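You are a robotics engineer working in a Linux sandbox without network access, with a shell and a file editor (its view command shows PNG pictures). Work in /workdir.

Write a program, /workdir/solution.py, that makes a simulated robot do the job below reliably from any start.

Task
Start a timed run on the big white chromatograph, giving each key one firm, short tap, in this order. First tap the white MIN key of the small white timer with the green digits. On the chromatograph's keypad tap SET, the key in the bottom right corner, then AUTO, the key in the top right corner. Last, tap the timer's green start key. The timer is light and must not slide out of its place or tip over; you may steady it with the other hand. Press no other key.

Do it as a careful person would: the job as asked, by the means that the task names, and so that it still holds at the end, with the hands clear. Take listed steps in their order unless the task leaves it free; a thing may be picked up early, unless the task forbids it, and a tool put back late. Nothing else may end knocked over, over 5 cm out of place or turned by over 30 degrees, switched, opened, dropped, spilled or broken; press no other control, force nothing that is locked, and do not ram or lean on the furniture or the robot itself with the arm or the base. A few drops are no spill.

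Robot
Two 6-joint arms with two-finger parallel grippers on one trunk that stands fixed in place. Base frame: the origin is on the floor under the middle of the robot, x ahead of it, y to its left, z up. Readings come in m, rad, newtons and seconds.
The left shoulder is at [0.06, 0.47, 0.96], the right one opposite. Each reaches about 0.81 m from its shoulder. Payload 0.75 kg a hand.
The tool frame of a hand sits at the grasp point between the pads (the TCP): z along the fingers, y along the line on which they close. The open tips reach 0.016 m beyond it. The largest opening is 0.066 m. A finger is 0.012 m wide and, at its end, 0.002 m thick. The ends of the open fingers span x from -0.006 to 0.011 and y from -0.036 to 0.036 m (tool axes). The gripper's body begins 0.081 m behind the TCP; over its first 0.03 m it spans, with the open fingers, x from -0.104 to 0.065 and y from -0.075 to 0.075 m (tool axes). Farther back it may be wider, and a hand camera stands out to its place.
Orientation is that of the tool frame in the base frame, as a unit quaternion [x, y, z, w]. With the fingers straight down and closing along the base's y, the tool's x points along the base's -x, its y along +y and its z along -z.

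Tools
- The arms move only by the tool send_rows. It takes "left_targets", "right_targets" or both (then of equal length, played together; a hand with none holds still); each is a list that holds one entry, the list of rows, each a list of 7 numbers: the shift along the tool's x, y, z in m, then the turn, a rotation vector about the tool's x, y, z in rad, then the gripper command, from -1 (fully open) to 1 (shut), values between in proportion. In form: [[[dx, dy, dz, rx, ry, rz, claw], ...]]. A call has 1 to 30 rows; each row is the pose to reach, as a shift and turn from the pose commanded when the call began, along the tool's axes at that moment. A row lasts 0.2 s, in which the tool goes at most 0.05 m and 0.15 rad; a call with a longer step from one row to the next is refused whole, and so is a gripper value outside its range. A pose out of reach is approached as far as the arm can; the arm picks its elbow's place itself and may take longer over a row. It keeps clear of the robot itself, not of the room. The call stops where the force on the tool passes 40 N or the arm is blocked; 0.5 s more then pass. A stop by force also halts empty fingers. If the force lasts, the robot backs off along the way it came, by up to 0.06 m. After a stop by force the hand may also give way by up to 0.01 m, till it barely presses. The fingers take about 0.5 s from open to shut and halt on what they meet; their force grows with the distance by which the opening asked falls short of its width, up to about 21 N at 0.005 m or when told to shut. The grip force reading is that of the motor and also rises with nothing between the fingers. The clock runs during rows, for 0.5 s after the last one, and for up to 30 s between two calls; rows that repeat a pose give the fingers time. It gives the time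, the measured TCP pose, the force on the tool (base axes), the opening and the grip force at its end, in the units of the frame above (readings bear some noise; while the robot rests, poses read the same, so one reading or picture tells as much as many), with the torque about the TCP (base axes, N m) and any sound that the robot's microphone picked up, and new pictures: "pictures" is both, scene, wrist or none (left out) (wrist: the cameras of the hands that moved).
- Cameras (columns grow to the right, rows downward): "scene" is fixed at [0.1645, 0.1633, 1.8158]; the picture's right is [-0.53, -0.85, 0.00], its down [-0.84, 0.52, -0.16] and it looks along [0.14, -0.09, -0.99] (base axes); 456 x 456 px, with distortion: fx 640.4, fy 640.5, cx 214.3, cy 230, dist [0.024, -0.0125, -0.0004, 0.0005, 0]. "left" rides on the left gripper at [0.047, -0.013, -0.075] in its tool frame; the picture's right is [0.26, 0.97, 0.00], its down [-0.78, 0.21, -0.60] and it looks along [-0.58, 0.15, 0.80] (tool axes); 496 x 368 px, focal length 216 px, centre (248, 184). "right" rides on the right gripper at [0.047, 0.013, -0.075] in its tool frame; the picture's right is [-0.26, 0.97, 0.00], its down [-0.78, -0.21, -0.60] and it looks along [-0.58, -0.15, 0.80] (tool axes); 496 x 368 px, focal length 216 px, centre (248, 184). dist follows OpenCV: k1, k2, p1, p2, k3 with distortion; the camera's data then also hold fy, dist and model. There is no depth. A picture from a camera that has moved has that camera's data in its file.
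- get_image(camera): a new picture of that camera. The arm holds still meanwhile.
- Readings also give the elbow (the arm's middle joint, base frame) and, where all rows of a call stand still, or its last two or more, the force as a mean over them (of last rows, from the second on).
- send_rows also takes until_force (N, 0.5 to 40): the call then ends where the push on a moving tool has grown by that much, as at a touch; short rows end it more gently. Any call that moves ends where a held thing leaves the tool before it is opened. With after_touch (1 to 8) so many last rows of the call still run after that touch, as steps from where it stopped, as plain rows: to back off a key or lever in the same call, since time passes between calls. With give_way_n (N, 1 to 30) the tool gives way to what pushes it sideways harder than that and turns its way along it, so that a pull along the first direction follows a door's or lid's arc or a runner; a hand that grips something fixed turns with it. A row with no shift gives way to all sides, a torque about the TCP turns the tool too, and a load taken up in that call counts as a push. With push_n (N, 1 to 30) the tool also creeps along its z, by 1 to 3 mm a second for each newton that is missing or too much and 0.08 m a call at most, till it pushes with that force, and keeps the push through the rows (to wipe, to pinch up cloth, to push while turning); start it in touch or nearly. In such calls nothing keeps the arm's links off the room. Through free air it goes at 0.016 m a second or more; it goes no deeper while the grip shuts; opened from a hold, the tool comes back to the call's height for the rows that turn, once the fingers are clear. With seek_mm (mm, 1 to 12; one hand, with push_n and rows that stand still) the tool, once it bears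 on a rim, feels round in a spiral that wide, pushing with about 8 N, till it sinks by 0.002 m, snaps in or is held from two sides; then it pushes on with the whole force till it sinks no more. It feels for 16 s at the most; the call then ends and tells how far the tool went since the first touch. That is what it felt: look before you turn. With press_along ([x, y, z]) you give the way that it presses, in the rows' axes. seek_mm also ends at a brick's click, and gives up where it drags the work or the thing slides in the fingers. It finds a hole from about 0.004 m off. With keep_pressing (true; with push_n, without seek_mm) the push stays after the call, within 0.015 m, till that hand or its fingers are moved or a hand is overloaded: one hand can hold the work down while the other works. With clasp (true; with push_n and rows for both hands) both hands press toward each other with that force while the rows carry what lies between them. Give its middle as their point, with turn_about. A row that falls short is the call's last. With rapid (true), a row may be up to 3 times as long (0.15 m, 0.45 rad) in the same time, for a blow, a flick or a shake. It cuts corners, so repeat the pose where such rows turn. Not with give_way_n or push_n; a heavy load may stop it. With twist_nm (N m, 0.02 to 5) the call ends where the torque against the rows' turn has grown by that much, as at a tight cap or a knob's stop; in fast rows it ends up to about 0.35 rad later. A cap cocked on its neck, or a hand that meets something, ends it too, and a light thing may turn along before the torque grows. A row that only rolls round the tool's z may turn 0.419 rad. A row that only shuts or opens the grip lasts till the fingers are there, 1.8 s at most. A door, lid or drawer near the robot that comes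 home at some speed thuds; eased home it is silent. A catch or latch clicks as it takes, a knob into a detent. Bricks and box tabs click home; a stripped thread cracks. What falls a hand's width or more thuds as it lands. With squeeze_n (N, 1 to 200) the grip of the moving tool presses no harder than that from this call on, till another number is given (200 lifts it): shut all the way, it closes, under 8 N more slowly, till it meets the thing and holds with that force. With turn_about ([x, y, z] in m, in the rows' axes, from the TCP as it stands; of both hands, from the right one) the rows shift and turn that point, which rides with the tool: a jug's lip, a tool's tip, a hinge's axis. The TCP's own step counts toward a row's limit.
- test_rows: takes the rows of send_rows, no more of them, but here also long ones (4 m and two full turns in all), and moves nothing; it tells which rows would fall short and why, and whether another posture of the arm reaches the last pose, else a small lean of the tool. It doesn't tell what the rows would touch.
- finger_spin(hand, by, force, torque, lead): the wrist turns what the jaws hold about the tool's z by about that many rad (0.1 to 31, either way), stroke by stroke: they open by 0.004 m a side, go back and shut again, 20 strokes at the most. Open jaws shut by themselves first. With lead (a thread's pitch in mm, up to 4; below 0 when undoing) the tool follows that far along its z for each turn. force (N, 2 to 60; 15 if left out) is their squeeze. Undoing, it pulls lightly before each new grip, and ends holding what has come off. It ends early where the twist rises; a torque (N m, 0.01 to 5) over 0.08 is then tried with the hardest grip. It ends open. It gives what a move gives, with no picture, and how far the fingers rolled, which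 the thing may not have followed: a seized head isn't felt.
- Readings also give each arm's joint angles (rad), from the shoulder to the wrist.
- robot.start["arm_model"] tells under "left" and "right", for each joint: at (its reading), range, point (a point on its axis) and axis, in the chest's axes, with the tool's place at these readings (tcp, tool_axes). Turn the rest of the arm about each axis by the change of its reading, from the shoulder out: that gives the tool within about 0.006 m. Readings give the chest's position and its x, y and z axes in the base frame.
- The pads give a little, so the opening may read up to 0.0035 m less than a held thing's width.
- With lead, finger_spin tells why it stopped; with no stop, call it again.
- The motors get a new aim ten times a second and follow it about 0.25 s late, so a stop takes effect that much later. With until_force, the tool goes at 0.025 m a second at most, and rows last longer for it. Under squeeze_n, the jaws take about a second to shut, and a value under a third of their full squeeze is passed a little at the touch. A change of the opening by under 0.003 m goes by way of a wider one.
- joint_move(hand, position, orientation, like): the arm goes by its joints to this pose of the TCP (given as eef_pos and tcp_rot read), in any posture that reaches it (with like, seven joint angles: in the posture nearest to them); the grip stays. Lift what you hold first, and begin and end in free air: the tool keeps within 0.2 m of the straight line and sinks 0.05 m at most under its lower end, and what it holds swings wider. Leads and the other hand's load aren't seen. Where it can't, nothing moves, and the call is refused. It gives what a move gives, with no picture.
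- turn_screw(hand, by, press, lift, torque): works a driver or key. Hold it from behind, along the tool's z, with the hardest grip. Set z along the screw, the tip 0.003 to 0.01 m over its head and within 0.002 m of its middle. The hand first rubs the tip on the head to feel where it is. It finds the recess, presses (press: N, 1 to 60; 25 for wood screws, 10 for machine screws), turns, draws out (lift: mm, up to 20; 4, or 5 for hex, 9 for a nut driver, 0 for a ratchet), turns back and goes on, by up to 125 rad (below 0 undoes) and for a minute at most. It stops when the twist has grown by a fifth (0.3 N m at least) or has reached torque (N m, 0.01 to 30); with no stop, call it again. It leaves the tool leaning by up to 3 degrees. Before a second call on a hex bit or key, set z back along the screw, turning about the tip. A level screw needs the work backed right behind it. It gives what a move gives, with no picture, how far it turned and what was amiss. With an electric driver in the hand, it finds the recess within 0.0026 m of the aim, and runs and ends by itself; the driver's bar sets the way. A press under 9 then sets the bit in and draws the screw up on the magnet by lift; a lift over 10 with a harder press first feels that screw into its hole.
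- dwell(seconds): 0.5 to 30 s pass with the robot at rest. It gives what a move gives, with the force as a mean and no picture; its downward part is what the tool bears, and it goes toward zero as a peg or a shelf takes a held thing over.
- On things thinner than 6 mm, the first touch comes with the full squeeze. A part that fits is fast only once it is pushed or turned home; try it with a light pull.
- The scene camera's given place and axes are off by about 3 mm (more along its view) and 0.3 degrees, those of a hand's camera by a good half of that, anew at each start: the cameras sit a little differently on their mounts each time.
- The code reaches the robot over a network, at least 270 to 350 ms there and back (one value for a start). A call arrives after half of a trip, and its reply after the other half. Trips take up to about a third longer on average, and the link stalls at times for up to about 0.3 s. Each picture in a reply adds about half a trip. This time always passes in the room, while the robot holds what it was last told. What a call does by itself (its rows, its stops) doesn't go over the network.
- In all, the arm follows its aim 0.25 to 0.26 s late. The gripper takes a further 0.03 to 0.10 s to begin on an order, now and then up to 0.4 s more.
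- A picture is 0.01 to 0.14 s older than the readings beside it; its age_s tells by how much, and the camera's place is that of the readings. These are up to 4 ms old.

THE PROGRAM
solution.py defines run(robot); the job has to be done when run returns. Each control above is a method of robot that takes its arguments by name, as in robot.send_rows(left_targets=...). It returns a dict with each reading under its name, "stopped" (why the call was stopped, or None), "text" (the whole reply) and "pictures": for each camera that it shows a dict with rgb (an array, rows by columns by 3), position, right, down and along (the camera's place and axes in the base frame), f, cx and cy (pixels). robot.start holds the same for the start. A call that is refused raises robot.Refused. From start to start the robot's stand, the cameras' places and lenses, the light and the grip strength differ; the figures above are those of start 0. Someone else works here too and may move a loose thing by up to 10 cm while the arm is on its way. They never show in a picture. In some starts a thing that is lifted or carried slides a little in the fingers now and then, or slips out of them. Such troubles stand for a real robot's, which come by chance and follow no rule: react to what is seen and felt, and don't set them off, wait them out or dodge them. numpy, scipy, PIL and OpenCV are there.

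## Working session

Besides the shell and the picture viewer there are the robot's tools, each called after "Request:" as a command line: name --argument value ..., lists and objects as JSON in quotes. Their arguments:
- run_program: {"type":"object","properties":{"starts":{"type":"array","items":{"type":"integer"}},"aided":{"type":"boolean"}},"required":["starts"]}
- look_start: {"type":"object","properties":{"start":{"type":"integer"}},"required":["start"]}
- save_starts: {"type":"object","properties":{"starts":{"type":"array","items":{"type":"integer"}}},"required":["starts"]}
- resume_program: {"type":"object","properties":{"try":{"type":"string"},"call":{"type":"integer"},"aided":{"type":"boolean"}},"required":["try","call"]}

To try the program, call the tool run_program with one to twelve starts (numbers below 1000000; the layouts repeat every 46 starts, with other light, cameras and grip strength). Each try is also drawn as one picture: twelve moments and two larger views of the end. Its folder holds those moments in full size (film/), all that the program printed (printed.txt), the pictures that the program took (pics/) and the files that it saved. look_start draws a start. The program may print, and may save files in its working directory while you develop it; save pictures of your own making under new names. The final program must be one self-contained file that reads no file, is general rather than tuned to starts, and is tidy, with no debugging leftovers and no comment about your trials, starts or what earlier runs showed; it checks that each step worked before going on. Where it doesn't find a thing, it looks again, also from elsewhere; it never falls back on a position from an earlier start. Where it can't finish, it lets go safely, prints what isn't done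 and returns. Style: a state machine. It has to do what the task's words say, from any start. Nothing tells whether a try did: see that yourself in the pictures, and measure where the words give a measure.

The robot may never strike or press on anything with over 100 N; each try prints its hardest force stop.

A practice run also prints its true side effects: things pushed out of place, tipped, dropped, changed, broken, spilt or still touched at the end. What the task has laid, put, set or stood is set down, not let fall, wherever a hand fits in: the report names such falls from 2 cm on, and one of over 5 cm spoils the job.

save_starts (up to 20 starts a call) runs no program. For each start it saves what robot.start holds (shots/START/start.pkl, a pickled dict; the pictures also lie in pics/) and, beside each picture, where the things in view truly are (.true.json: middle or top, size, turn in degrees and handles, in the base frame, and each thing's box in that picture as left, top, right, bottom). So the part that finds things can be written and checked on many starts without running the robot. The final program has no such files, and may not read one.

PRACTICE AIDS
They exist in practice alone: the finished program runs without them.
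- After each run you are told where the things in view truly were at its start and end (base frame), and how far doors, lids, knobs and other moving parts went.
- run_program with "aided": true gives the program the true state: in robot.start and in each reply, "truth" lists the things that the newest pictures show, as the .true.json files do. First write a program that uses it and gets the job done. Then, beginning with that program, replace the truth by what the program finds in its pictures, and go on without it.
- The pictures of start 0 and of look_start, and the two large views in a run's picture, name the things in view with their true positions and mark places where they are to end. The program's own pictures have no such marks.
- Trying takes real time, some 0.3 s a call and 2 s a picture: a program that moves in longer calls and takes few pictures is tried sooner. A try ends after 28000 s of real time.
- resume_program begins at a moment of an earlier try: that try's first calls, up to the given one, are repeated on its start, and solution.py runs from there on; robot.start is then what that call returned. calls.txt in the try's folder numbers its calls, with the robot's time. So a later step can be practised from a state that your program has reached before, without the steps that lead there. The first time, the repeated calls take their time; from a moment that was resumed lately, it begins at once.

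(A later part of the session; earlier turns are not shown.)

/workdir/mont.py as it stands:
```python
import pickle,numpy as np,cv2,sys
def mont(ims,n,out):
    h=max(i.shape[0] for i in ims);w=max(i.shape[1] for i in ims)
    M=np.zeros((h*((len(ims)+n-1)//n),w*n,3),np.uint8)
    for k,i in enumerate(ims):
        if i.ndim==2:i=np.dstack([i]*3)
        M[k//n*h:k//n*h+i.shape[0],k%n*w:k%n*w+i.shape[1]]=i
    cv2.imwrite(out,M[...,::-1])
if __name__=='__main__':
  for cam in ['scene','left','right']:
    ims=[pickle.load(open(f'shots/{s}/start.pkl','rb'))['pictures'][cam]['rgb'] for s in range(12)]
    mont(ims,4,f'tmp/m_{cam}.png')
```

View /workdir/tmp/m_left.png

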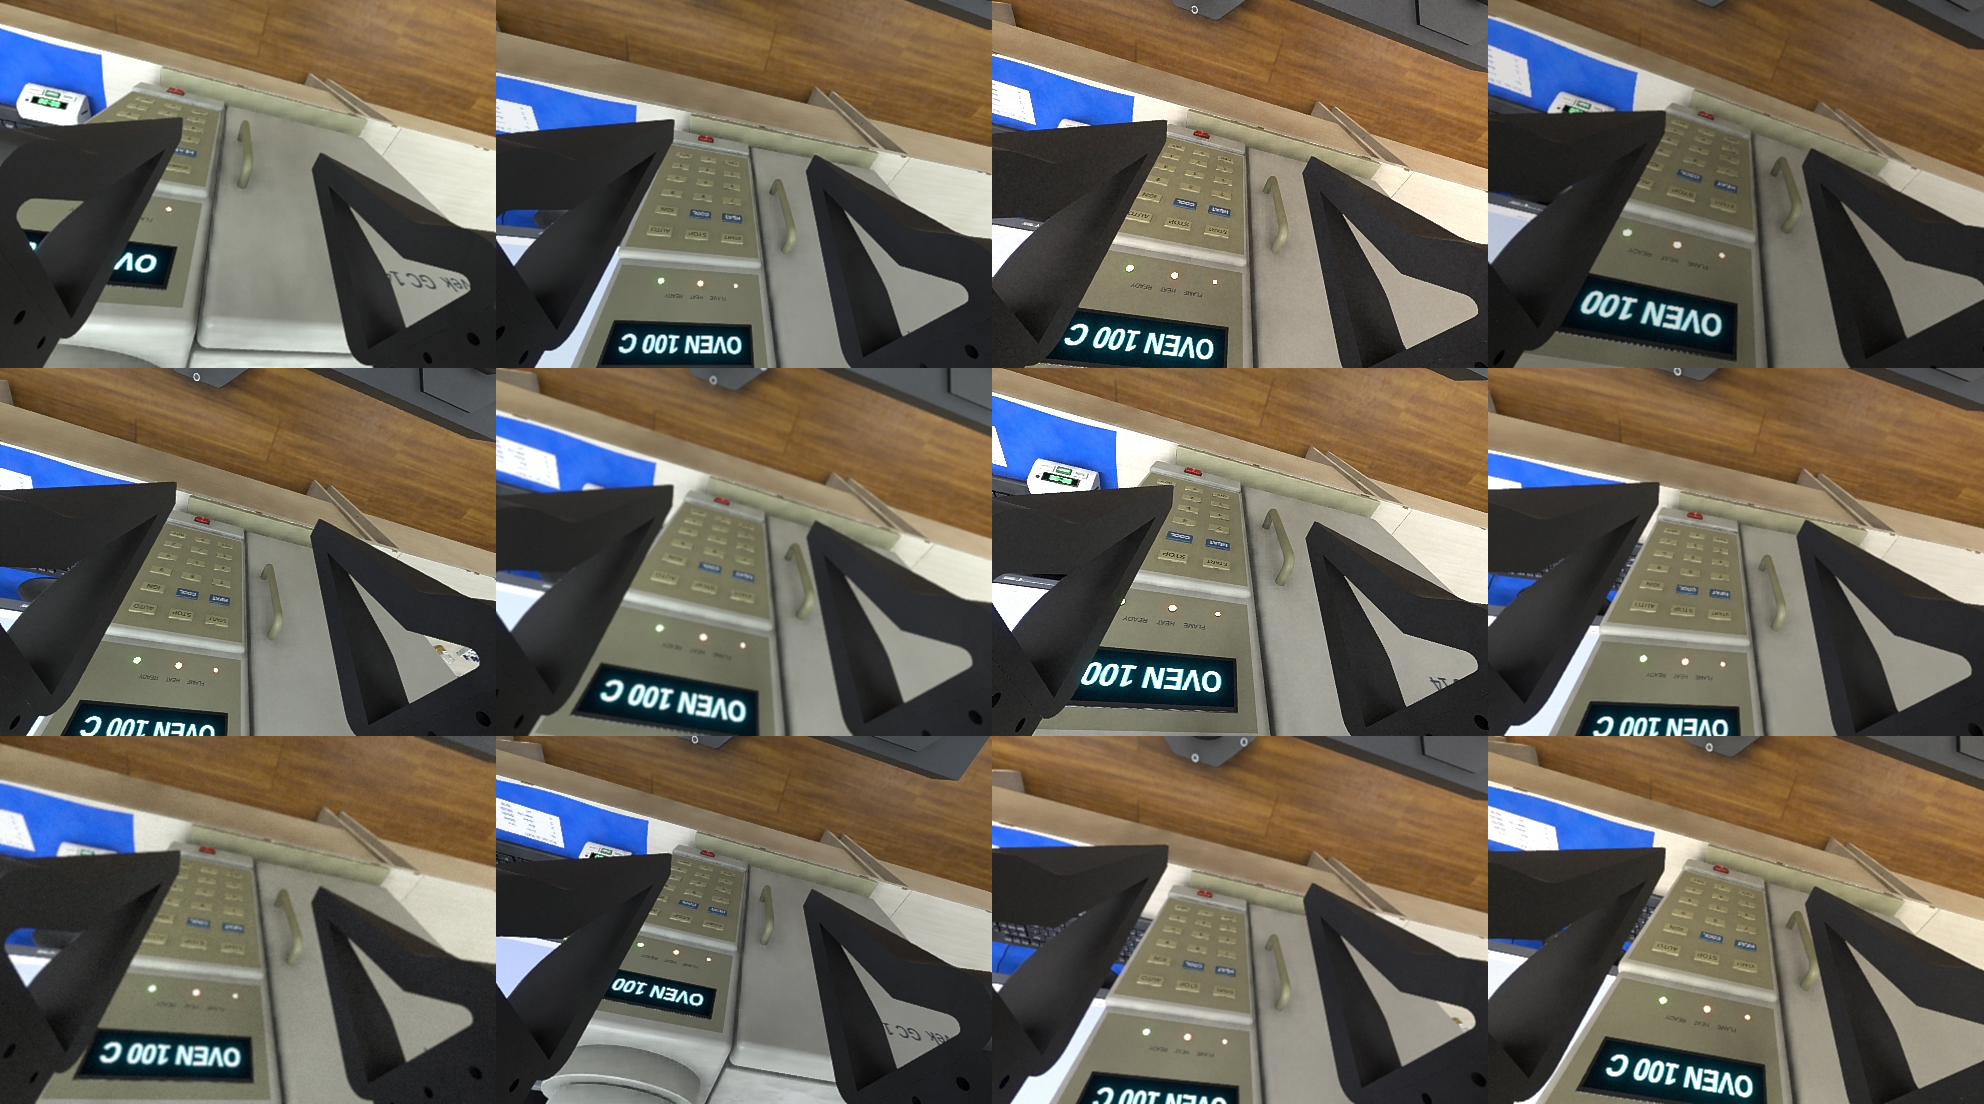

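View /workdir/tmp/m_right.png

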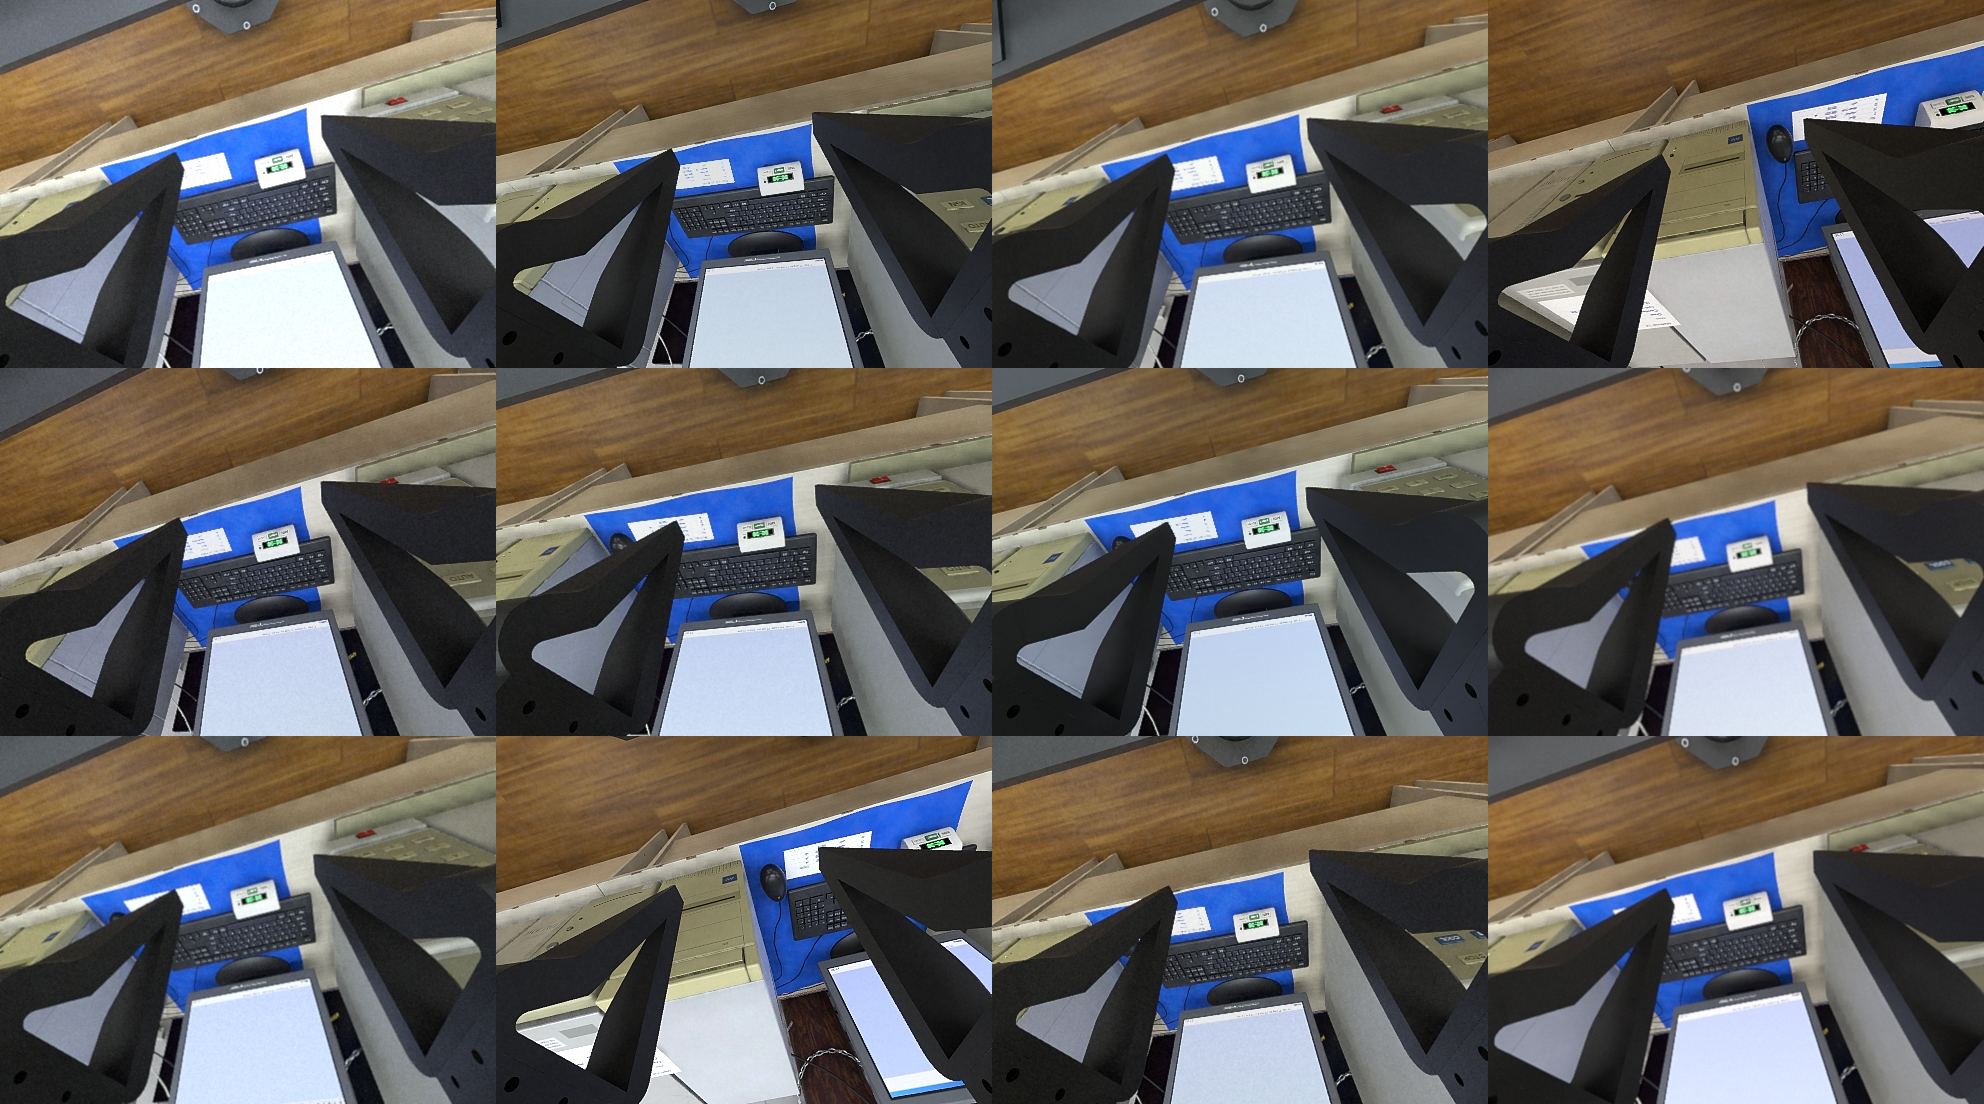

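```bash
cd /workdir; cat > exp_common.py <<'E'
import numpy as np, pickle, time
from scipy.spatial.transform import Rotation as Rot
np.set_printoptions(precision=4,suppress=True,linewidth=200)
def tool_rot(pitch,yaw=0,roll=0):
    p=np.radians(pitch)
    z=np.array([np.cos(p),0,-np.sin(p)]);y=np.array([0,1.,0]);x=np.cross(y,z)
    return Rot.from_euler('z',yaw,degrees=True).as_matrix()@np.c_[x,y,z]@Rot.from_euler('z',roll,degrees=True).as_matrix()
class X:
    def __init__(s,robot):
        s.r=robot;s.st=robot.start;s.log=[('start',{},robot.start)];s.grip={'left':-1,'right':-1};s.T={}
        s.upd(robot.start)
    def upd(s,o):
        t=o.get('truth')
        if t:
            if isinstance(t,dict): t=t.get('things',[])
            for x in t: s.T[x['name']]=x
    def call(s,name,**k):
        o=getattr(s.r,name)(**k);s.log.append((name,k,o));s.upd(o)
        if 'left_eef_pos' in o or 'right_eef_pos' in o: s.st={**s.st,**o}
        return o
    def pose(s,h):
        return np.array(s.st[h+'_eef_pos']),Rot.from_quat(s.st[h+'_tcp_rot']).as_matrix()
    def rows(s,h,p,R,step=0.03):
        p0,R0=s.pose(h)
        d=R0.T@(p-p0);w=Rot.from_matrix(R0.T@R).as_rotvec()
        n=int(max(1,np.ceil(np.linalg.norm(d)/step),np.ceil(np.linalg.norm(w)/0.12)))
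        return [[*map(float,d*(i+1)/n),*map(float,w*(i+1)/n),s.grip[h]] for i in range(n)]
    def go(s,h,p,R,pictures='none',step=0.03,hold=1):
        r=s.rows(h,np.array(p),R,step);r+=[r[-1]]*hold
        o=s.call('send_rows',**{h+'_targets':[r]},pictures=pictures)
        q,Q=s.pose(h)
        print(len(s.log)-1,h,'t',o['time'],'err',(q-p)*1000,np.degrees(Rot.from_matrix(Q@R.T).as_rotvec()),'F',o[h+'_contact_force'],'q',o[h+'_joint angles'],o['stopped'])
        return o
    def save(s):
        pickle.dump(s.log,open('log.pkl','wb'))
E
cat > e1.py <<'E'
def run(robot):
    x=X(robot)
    try:
        x.grip={'left':1,'right':1}
        S=np.array(x.T['auto key on the white chromatograph']['centre'])
        M=np.array(x.T['timer min key']['centre'])
        R=tool_rot(60,15)
        o=x.go('right',M+[-0.12,-0.03,0.2],R,'both')
        print(o['text']);print(o.keys())
        x.go('right',M+[0,-0.03,0]-R[:,2]*0.10,R,'wrist')
        x.go('right',M-R[:,2]*0.06,R,'wrist')
        x.go('right',M-R[:,2]*0.04,R,'both')
        x.go('right',M+[-0.12,-0.1,0.2],R)
        R=tool_rot(28,-20)
        p,Q=x.pose('left')
        x.go('left',[0.28,p[1],p[2]],Q)
        x.go('left',S+[-0.12,0.08,-0.05],R,'both')
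        x.go('left',S-R[:,2]*0.07,R,'wrist')
        x.go('left',S-R[:,2]*0.04,R,'both')
        x.go('left',S-R[:,2]*0.07,R)
        S=S-[0,0,0.18]
        x.go('left',S-R[:,2]*0.07,R,'wrist')
        x.go('left',S-R[:,2]*0.04,R,'both')
    finally: x.save()
E
cat exp_common.py e1.py > solution.py
```

```text
(no output)
```

Request:
run_program --starts '[0]' --aided true

```text
start 0: the program ran to its end; ended at 26 s after 12 calls; force stops 0; side effects: none; picture: runs/003_start0/film.png
truly, at the start (base frame, m): timer min key middle [0.501, 0.0, 0.738], slid to -0.0 (shut 0.0, open 0.002); set key on the white chromatograph middle [0.432, 0.188, 0.837], slid to -0.0 (shut 0.0, open 0.002); auto key on the white chromatograph middle [0.432, 0.188, 1.017], slid to -0.0 (shut 0.0, open 0.002); timer start key middle [0.501, -0.03, 0.738], slid to -0.0 (shut 0.0, open 0.002); start key on the white chromatograph middle [0.432, 0.28, 1.017], slid to -0.0 (shut 0.0, open 0.002); stop key on the white chromatograph middle [0.432, 0.234, 1.017], slid to -0.0 (shut 0.0, open 0.002); heat key on the white chromatograph middle [0.432, 0.28, 0.981], slid to -0.0 (shut 0.0, open 0.002); cool key on the white chromatograph middle [0.432, 0.234, 0.981], slid to -0.0 (shut 0.0, open 0.002); wash vial middle [0.505, 0.2, 1.223], turned -91.0 degrees; seven key on the white chromatograph middle [0.432, 0.28, 0.945], slid to -0.0 (shut 0.0, open 0.002); sampler carousel middle [0.54, 0.235, 1.214], turned to 0.0 degrees (shut 0.0, open 360.0); ignite key on the white chromatograph middle [0.432, 0.188, 0.981], slid to -0.0 (shut 0.0, open 0.002); eight key on the white chromatograph middle [0.432, 0.234, 0.945], slid to -0.0 (shut 0.0, open 0.002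); four key on the white chromatograph middle [0.432, 0.28, 0.909], slid to -0.0 (shut 0.0, open 0.002); nine key on the white chromatograph middle [0.432, 0.188, 0.945], slid to -0.0 (shut 0.0, open 0.002); five key on the white chromatograph middle [0.432, 0.234, 0.909], slid to -0.0 (shut 0.0, open 0.002)
truly, at the end (base frame, m): timer min key middle [0.501, 0.0, 0.738], slid to -0.0 (shut 0.0, open 0.002); set key on the white chromatograph middle [0.432, 0.188, 0.837], slid to -0.0 (shut 0.0, open 0.002); auto key on the white chromatograph middle [0.432, 0.188, 1.017], slid to -0.0 (shut 0.0, open 0.002); timer start key middle [0.501, -0.03, 0.738], slid to -0.0 (shut 0.0, open 0.002); three key on the white chromatograph middle [0.432, 0.188, 0.873], slid to -0.0 (shut 0.0, open 0.002); two key on the white chromatograph middle [0.432, 0.234, 0.873], slid to -0.0 (shut 0.0, open 0.002); zero key on the white chromatograph middle [0.432, 0.234, 0.837], slid to -0.0 (shut 0.0, open 0.002); six key on the white chromatograph middle [0.432, 0.188, 0.909], slid to -0.0 (shut 0.0, open 0.002); five key on the white chromatograph middle [0.432, 0.234, 0.909], slid to -0.0 (shut 0.0, open 0.002); one key on the white chromatograph middle [0.432, 0.28, 0.873], slid to -0.0 (shut 0.0, open 0.002); flame off key on the white chromatograph middle [0.432, 0.28, 0.837], slid to -0.0 (shut 0.0, open 0.002); nine key on the white chromatograph middle [0.432, 0.188, 0.945], slid to -0.0 (shut 0.0, open 0.002); white chromatograph mains switch middle [0.427, 0.222, 0.764], turned to 7.0 degrees (shut -7.0, open 7.0); eight key on the white chromatograph middle [0.432, 0.234, 0.945], slid to -0.0 (shut 0.0, open 0.002); four key on the white chromatograph middle [0.432, 0.28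, 0.909], slid to -0.0 (shut 0.0, open 0.002); seven key on the white chromatograph middle [0.432, 0.28, 0.945], slid to -0.0 (shut 0.0, open 0.002)
truly, parts that move: timer min key slides from 0 (shut) to 2 (open) mm: -0 at the start, -0 to -0 on the way, -0 at the end; set key on the white chromatograph slides from 0 (shut) to 2 (open) mm: -0 at the start, -0 to -0 on the way, -0 at the end; auto key on the white chromatograph slides from 0 (shut) to 2 (open) mm: -0 at the start, -0 to -0 on the way, -0 at the end; timer start key slides from 0 (shut) to 2 (open) mm: -0 at the start, -0 to -0 on the way, -0 at the end; start key on the white chromatograph slides from 0 (shut) to 2 (open) mm: -0 at the start, -0 to -0 on the way, -0 at the end; stop key on the white chromatograph slides from 0 (shut) to 2 (open) mm: -0 at the start, -0 to -0 on the way, -0 at the end; heat key on the white chromatograph slides from 0 (shut) to 2 (open) mm: -0 at the start, -0 to -0 on the way, -0 at the end; cool key on the white chromatograph slides from 0 (shut) to 2 (open) mm: -0 at the start, -0 to -0 on the way, -0 at the end
, 0.462, 1.2651]
right_eef_pos: [0.3802, -0.0283, 0.9476]
right_tcp_rot: [-0.125, 0.957, 0.039, 0.259]
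right_contact_force: [1.6, 3.2, 6.7]
right_wrist_torque: [-0.24, 0.22, -0.15]
right_opening: 0.0
right_grasp_force: 15.8
right_joint angles: [1.077, 0.443, 0.0, 1.417, -0.463, 0.946, 1.026]
right_elbow: [0.147, -0.3091, 1.2049]
right joints allow a turn about the tool's z of: [1.92, -4.014]
chest position: [-0.0, 0.0, 0.96]
chest axes: [[1.0, 0.0, 0.0], [0.0, 1.0, 0.0], [0.0, 0.0, 1.0]]
dict_keys(['stopped', 'text', 'time', 'left_eef_pos', 'left_tcp_rot', 'left_contact_force', 'left_wrist_torque', 'left_opening', 'left_grasp_force', 'left_joint angles', 'left_elbow', 'right_eef_pos', 'right_tcp_rot', 'right_contact_force', 'right_wrist_torque', 'right_opening', 'right_grasp_force', 'right_joint angles', 'right_elbow', "right joints allow a turn about the tool's z of", 'chest position', 'chest axes', 'truth', 'pictures'])
2 right t 4.9 err [-2.7037 -3.559  -6.3025] [-0.704   0.4615 -0.1802] F [-10.9, -13.8, 4.1] q [0.935, 0.71, 0.0, 1.408, -0.52, 0.682, 1.023] None
3 right t 6.5 err [ 2.7778 -0.2354  0.3385] [ 0.2579 -0.0001 -0.4182] F [-13.6, -18.8, 4.8] q [0.941, 0.902, 0.0, 1.138, -0.485, 0.737, 0.988] None
4 right t 8.0 err [-2.4815  1.2764 -0.841 ] [-0.1126 -0.0787  0.5544] F [-13.4, -17.8, 5.4] q [0.937, 0.958, 0.0, 1.093, -0.487, 0.728, 0.974] None
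5 right t 11.1 err [  3.8  -0.2 -11.3] [-0.6894  0.3516 -0.184 ] F [9.7, 14.5, -3.3] q [0.986, 0.297, 0.0, 1.719, -0.487, 0.794, 1.011] None
6 left t 12.5 err [ 3.8 -1.5 -3.3] [0.2302 0.5723 0.2299] F [10.7, -5.3, 7.4] q [0.557, -0.267, 0.0, 1.566, 0.002, 1.861, 0.559] None
7 left t 15.6 err [-1.2 -0.1  9.3] [-0.7345 -0.9557 -0.0948] F [2.1, 1.8, 6.9] q [1.033, -0.417, 0.0, 2.683, -1.742, 0.604, 2.133] None
8 left t 17.8 err [-3.121  1.861 -5.763] [ 0.6146 -0.0958 -0.052 ] F [-7.4, 6.3, -2.4] q [0.942, -0.279, 0.0, 2.285, -1.326, 0.538, 1.588] None
9 left t 19.5 err [0.488  0.5206 0.0211] [0.1192 0.1513 0.1674] F [-8.7, 6.8, -0.6] q [0.88, -0.18, 0.0, 2.22, -1.396, 0.473, 1.646] None
10 left t 21.3 err [ 4.679 -4.639 -5.863] [0.4172 0.9366 0.1355] F [8.7, -11.4, -1.5] q [0.929, -0.248, 0.0, 2.246, -1.29, 0.524, 1.555] None
11 left t 23.6 err [ 0.679 -1.839  8.737] [-1.074  -0.9561 -0.4413] F [0.4, -2.3, 8.3] q [0.932, 0.213, 0.0, 2.494, -2.367, 0.759, 2.819] None
12 left t 25.2 err [-2.112   4.1206 -1.3789] [ 0.6146 -0.0958 -0.052 ] F [-7.5, 5.8, 6.4] q [0.88, 0.326, 0.0, 2.421, -2.428, 0.757, 2.84] None
```

View /workdir/runs/003_start0/film.png

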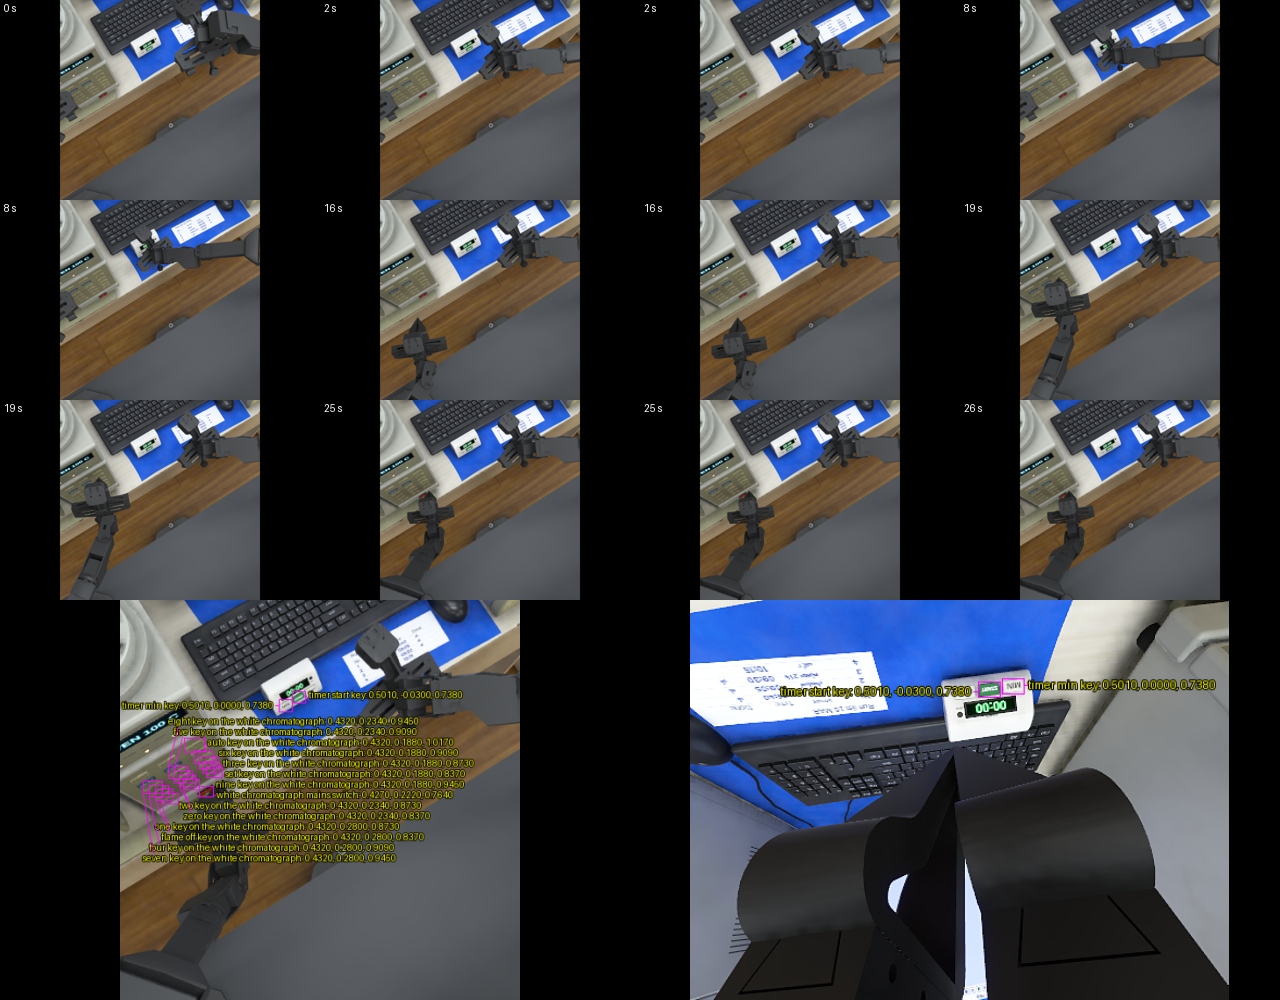

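```bash
cd /workdir; ls -R runs/003_start0; cat runs/003_start0/calls.txt | cut -c1-300; cat > show.py <<'E'
import sys,pickle,cv2,numpy as np
from mont import mont
L=pickle.load(open(sys.argv[1]+'/log.pkl','rb'))
cams=sys.argv[2].split(',');sc=float(sys.argv[3]) if len(sys.argv)>3 else 1
ids=eval(sys.argv[4]) if len(sys.argv)>4 else range(len(L))
ims=[]
for i in ids:
    for c,p in (L[i][2].get('pictures') or {}).items():
        if c in cams:
            im=p['rgb'] if c=='scene' else p['rgb'][::-1,::-1]
            im=cv2.resize(np.ascontiguousarray(im),None,fx=sc,fy=sc,interpolation=cv2.INTER_CUBIC if sc>1 else cv2.INTER_AREA)
            cv2.putText(im,f'{i} {c}',(5,20),0,0.7,(255,255,0),2);ims.append(im)
mont(ims,max(1,int(2000/(496*sc))),'tmp/show.png')
E
python3 show.py runs/003_start0 right 2 [1,2,3,4]; cp tmp/show.png tmp/a.png;  python3 show.py runs/003_start0 left 2 [7,8,9,11,12]
```

```text
runs/003_start0:
calls.txt
film
film.png
log.pkl
pics
printed.txt
solution.py

runs/003_start0/film:
00_0s.png
01_2s.png
02_2s.png
03_8s.png
04_8s.png
05_16s.png
06_16s.png
07_19s.png
08_19s.png
09_25s.png
10_25s.png
11_26s.png

runs/003_start0/pics:
000_left.json
000_left.png
000_right.json
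000_right.png
000_scene.json
000_scene.png
001_right.json
001_right.png
001_scene.json
001_scene.png
002_right.json
002_right.png
003_right.json
003_right.png
004_right.json
004_right.png
004_scene.json
004_scene.png
007_left.json
007_left.png
007_scene.json
007_scene.png
008_left.json
008_left.png
009_left.json
009_left.png
009_scene.json
009_scene.png
011_left.json
011_left.png
012_left.json
012_left.png
012_scene.json
012_scene.png
1 2.3 s send_rows
2 4.9 s send_rows
3 6.5 s send_rows
4 8.0 s send_rows
5 11.1 s send_rows
6 12.5 s send_rows
7 15.6 s send_rows
8 17.8 s send_rows
9 19.5 s send_rows
10 21.3 s send_rows
11 23.6 s send_rows
12 25.2 s send_rows
```

View /workdir/tmp/a.png

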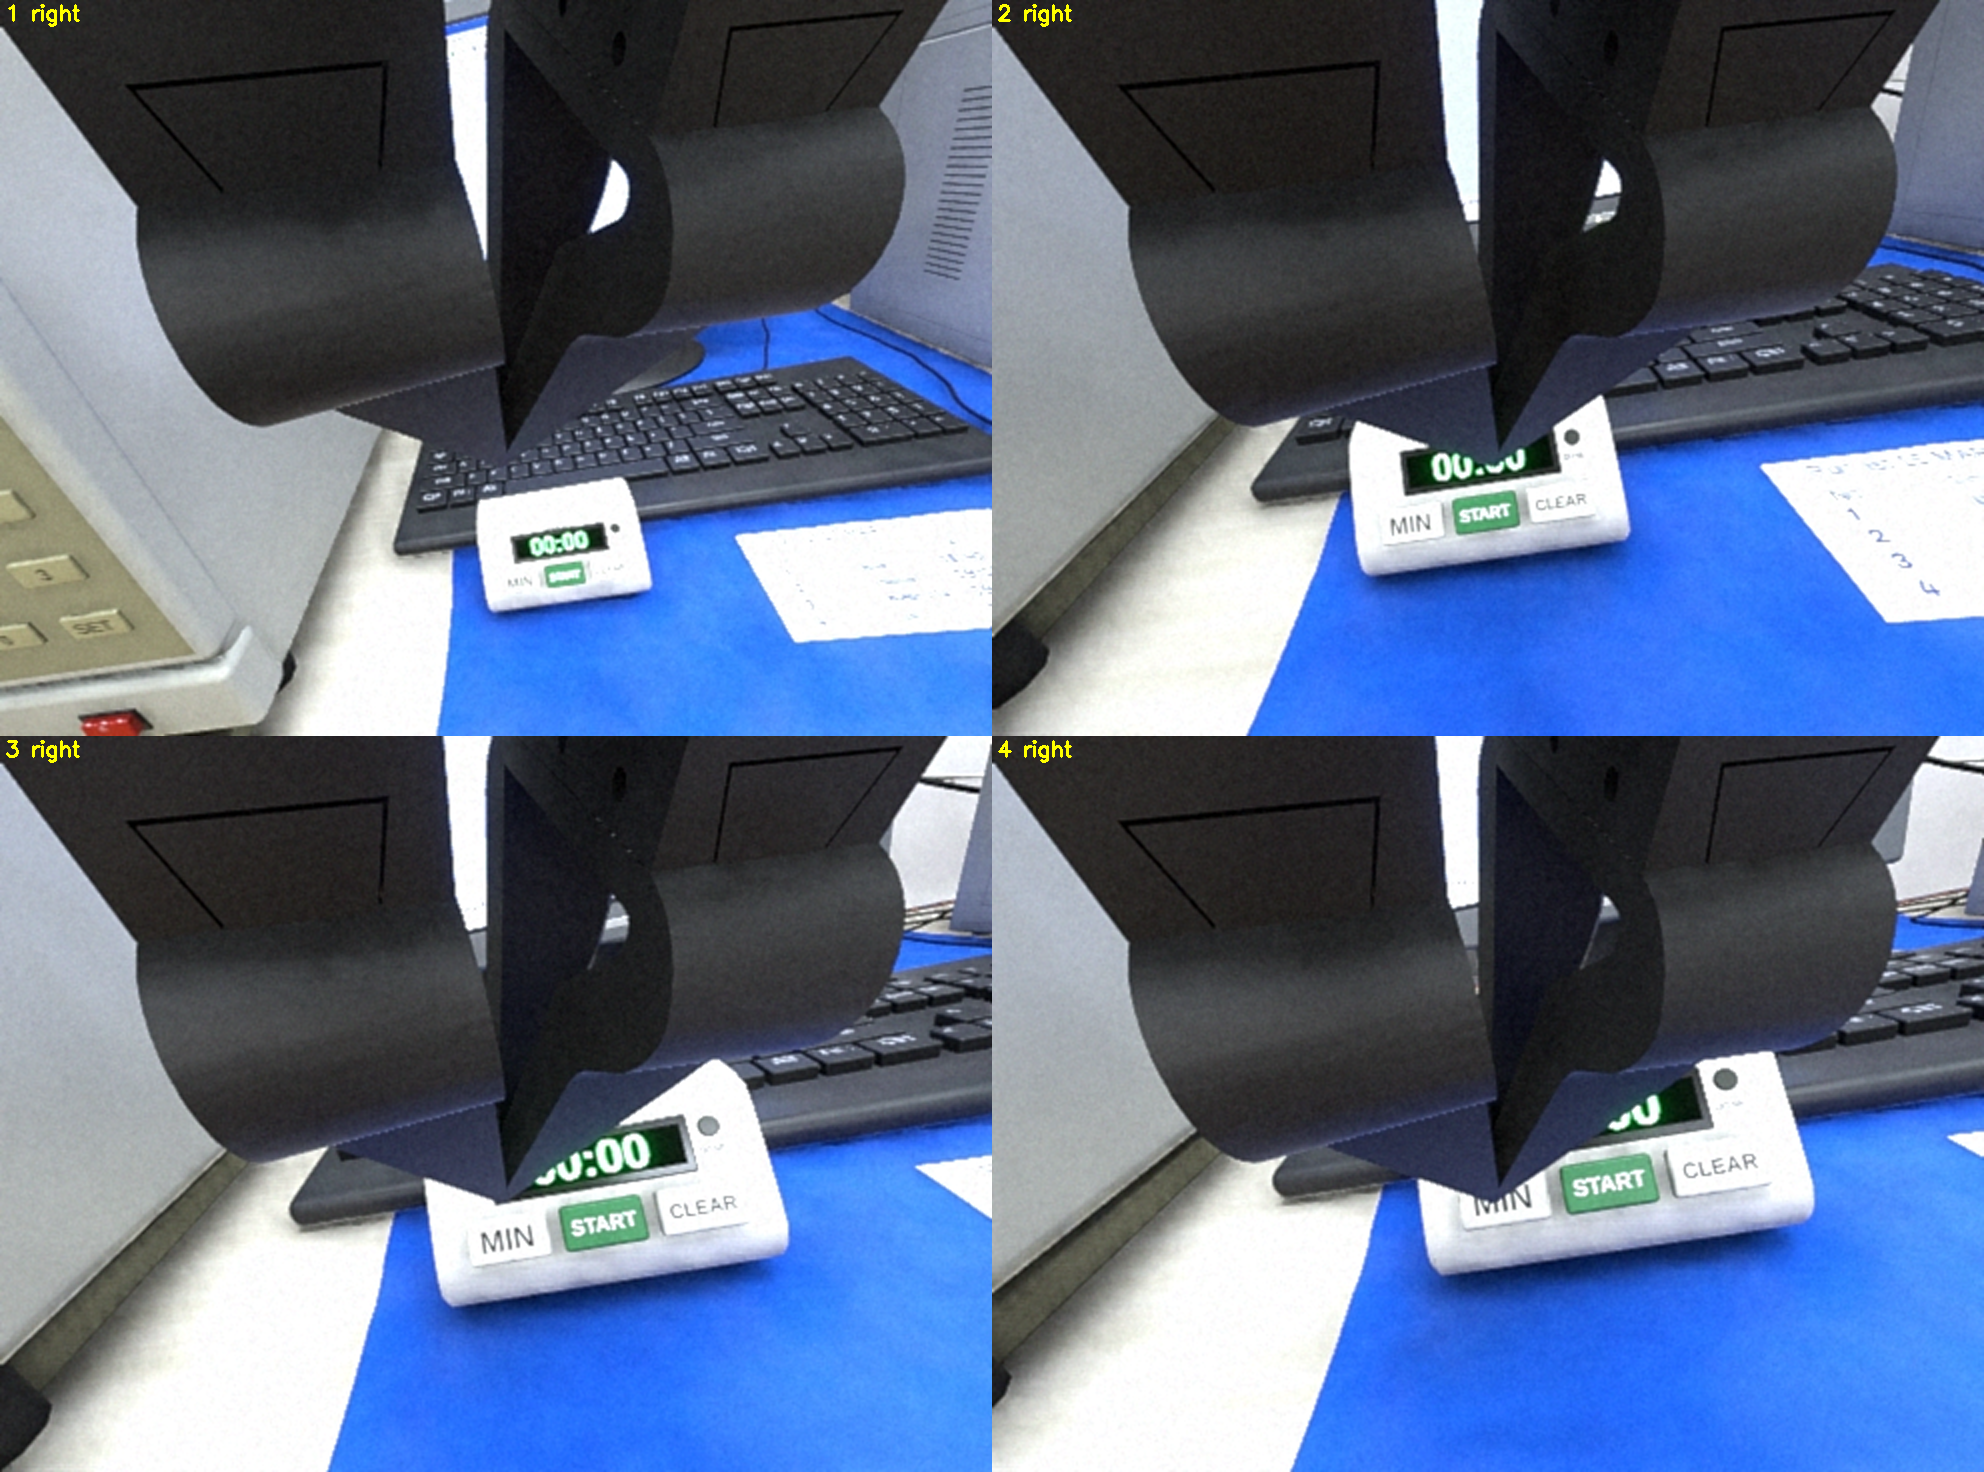

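View /workdir/tmp/show.png

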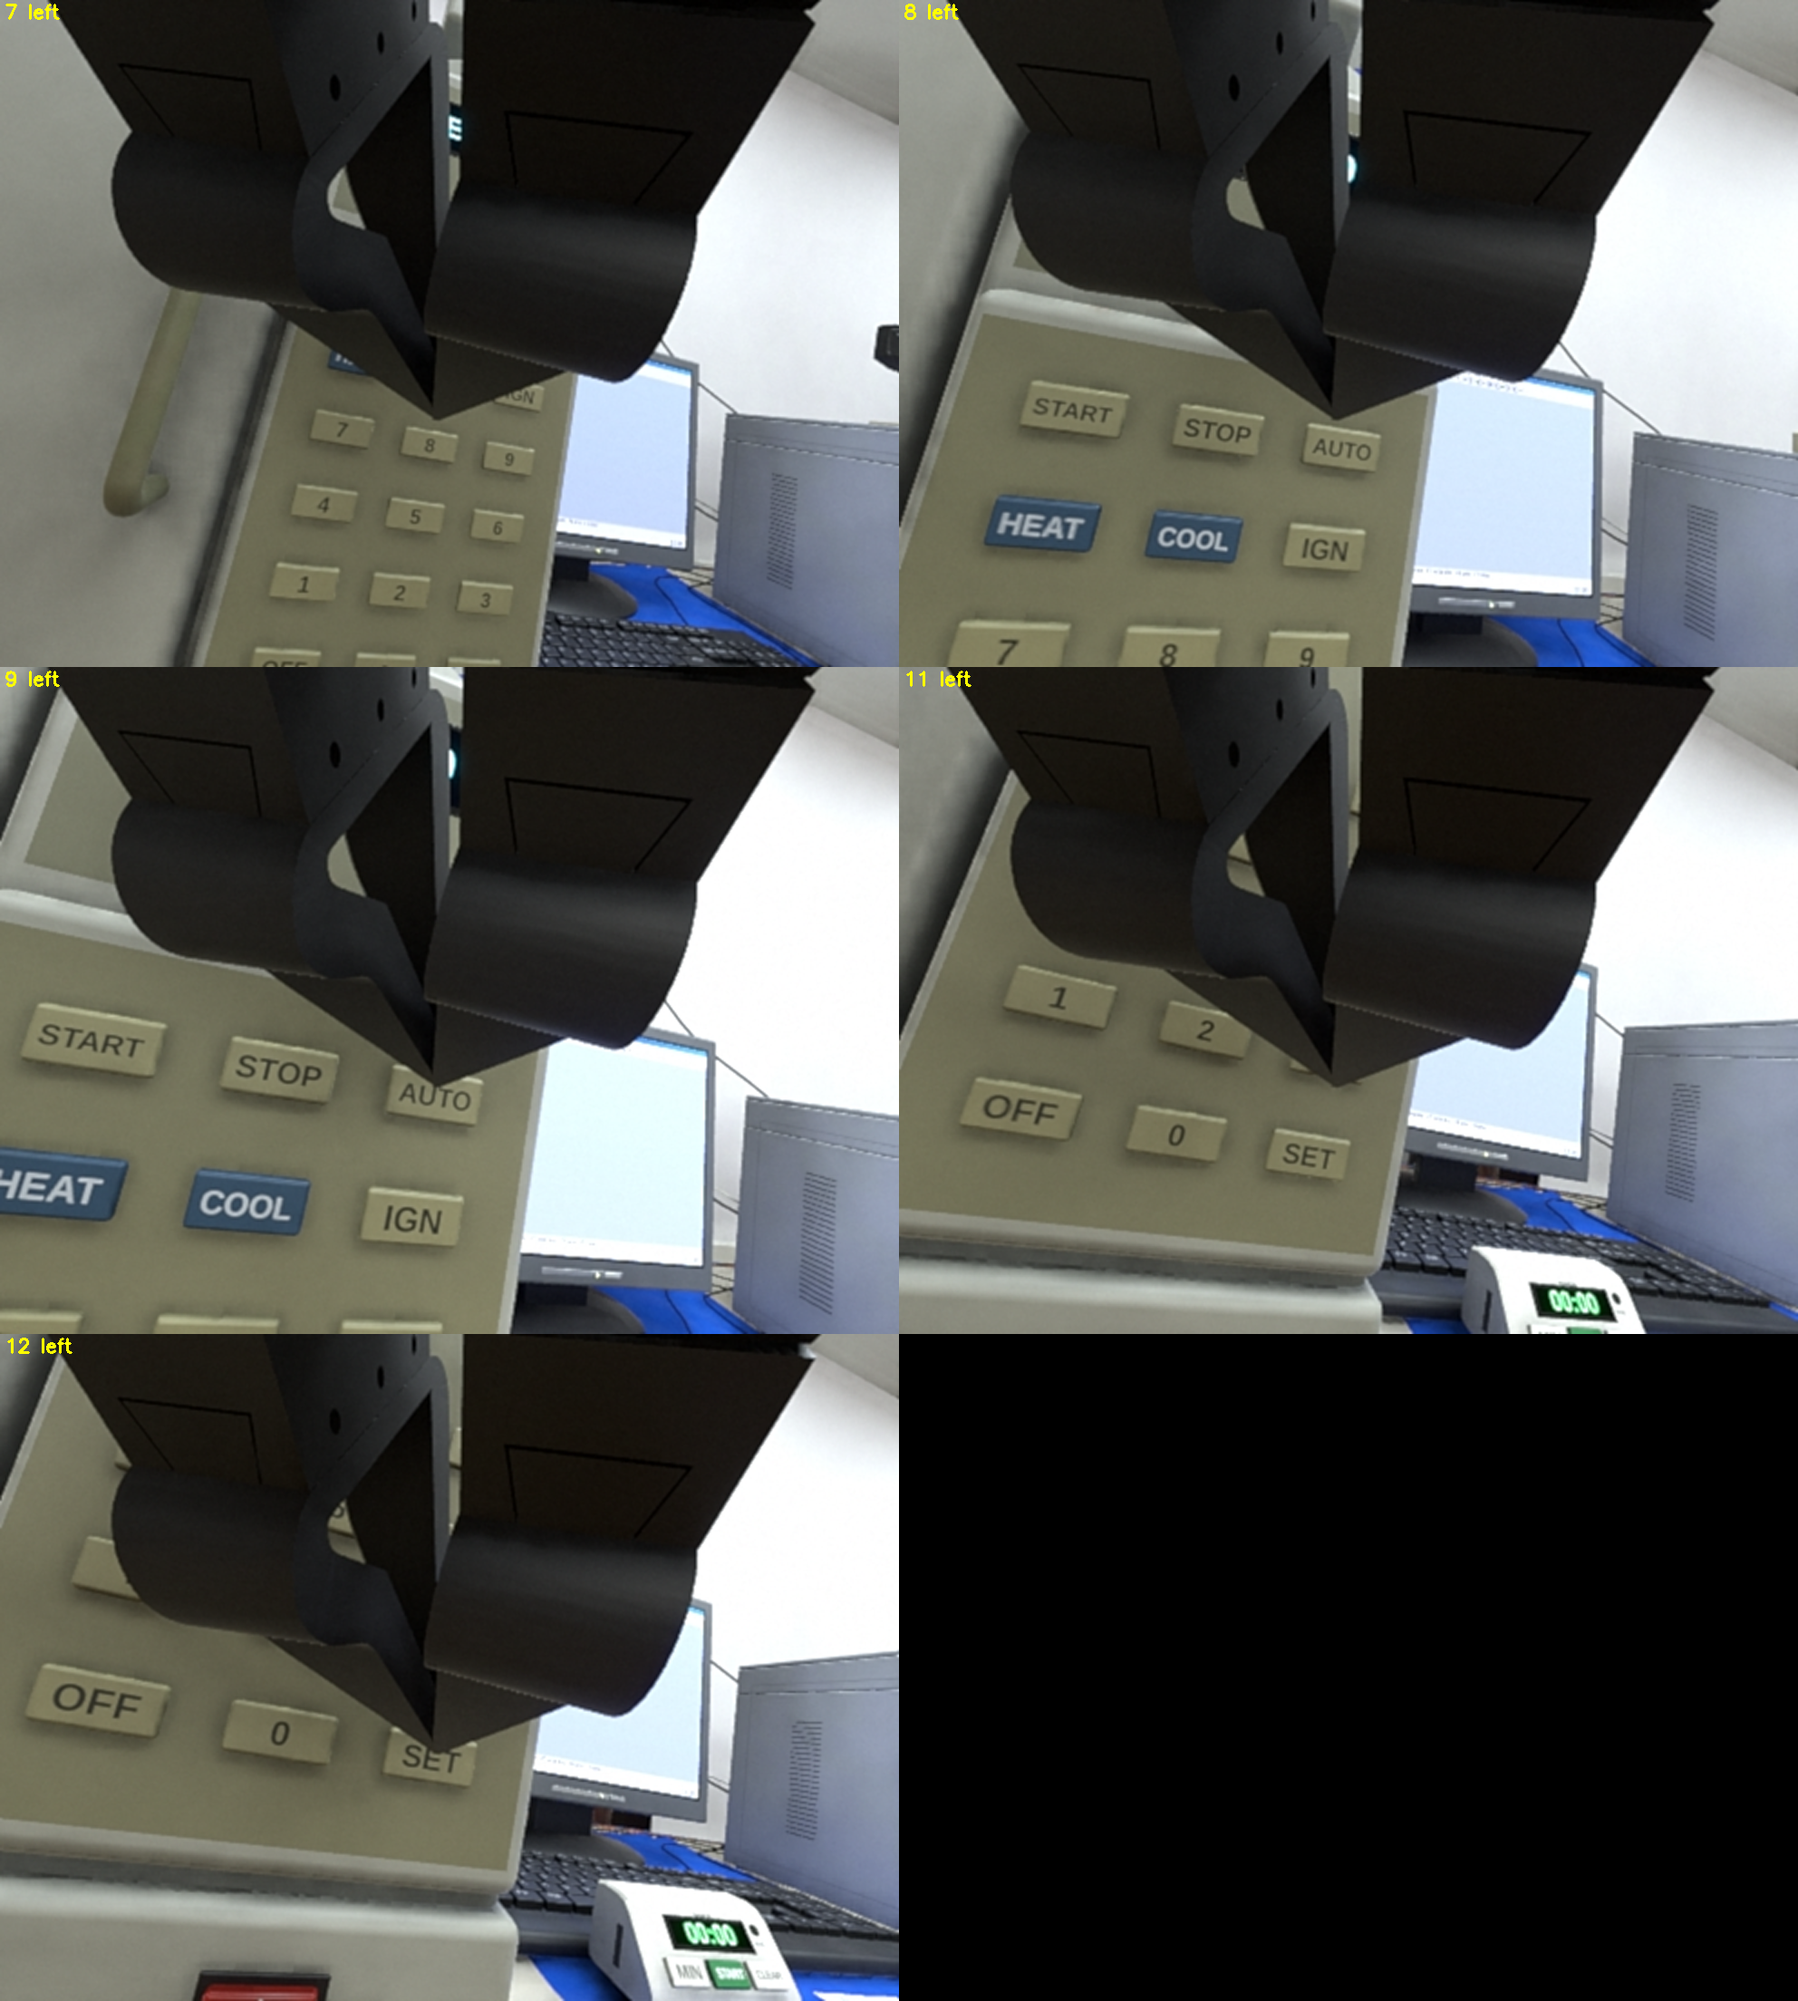

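```bash
cd /workdir; cat > e2.py <<'E'
def extra(o):
    return [l for l in o['text'].split('\n') if not l.startswith(('time','left_','right_','chest','left joints','right joints'))]
def creep(x,h,name,d,n,step=0.002,after=3):
    k=0
    for i in range(n):
        p,Q=x.pose(h)
        v=Q.T@d*step
        o=x.call('send_rows',**{h+'_targets':[[[*map(float,v),0,0,0,1]]]},pictures='wrist')
        t=x.T[name]
        print(len(x.log)-1,o['time'],o[h+'_eef_pos'],o[h+'_contact_force'],t['centre'],t['now'],t['axis'],extra(o))
        if t['now']>0.0004 or k: k+=1
        if k>after: break
def run(robot):
    x=X(robot)
    try:
        x.grip={'left':1,'right':1}
        S=np.array(x.T['auto key on the white chromatograph']['centre'])
        M=np.array(x.T['timer min key']['centre'])
        R=tool_rot(60,15)
        o=x.go('right',M+[-0.12,-0.03,0.2],R)
        x.go('right',M-R[:,2]*0.06,R,'wrist')
        x.go('right',M-R[:,2]*0.03,R,'wrist')
        creep(x,'right','timer min key',tool_rot(60)[:,2],14)
        o=x.go('right',M-R[:,2]*0.06+[0,0,0.03],R,'wrist');print(extra(o))
        x.go('right',M+[-0.12,-0.1,0.2],R)
        R=tool_rot(28,-20)
        p,Q=x.pose('left')
        x.go('left',[0.28,p[1],p[2]],Q)
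        x.go('left',S+[-0.12,0.08,0.0],R,'wrist')
        for n,K in (('set',S-[0,0,0.18]),('auto',S)):
            x.go('left',K-R[:,2]*0.07,R,'wrist')
            x.go('left',K-R[:,2]*0.03,R,'wrist')
            creep(x,'left',n+' key on the white chromatograph',np.array([1.,0,0]),14)
            o=x.go('left',K-R[:,2]*0.1,R,'both');print(extra(o))
    finally: x.save()
E
cat exp_common.py e2.py > solution.py
```

```text
(no output)
```

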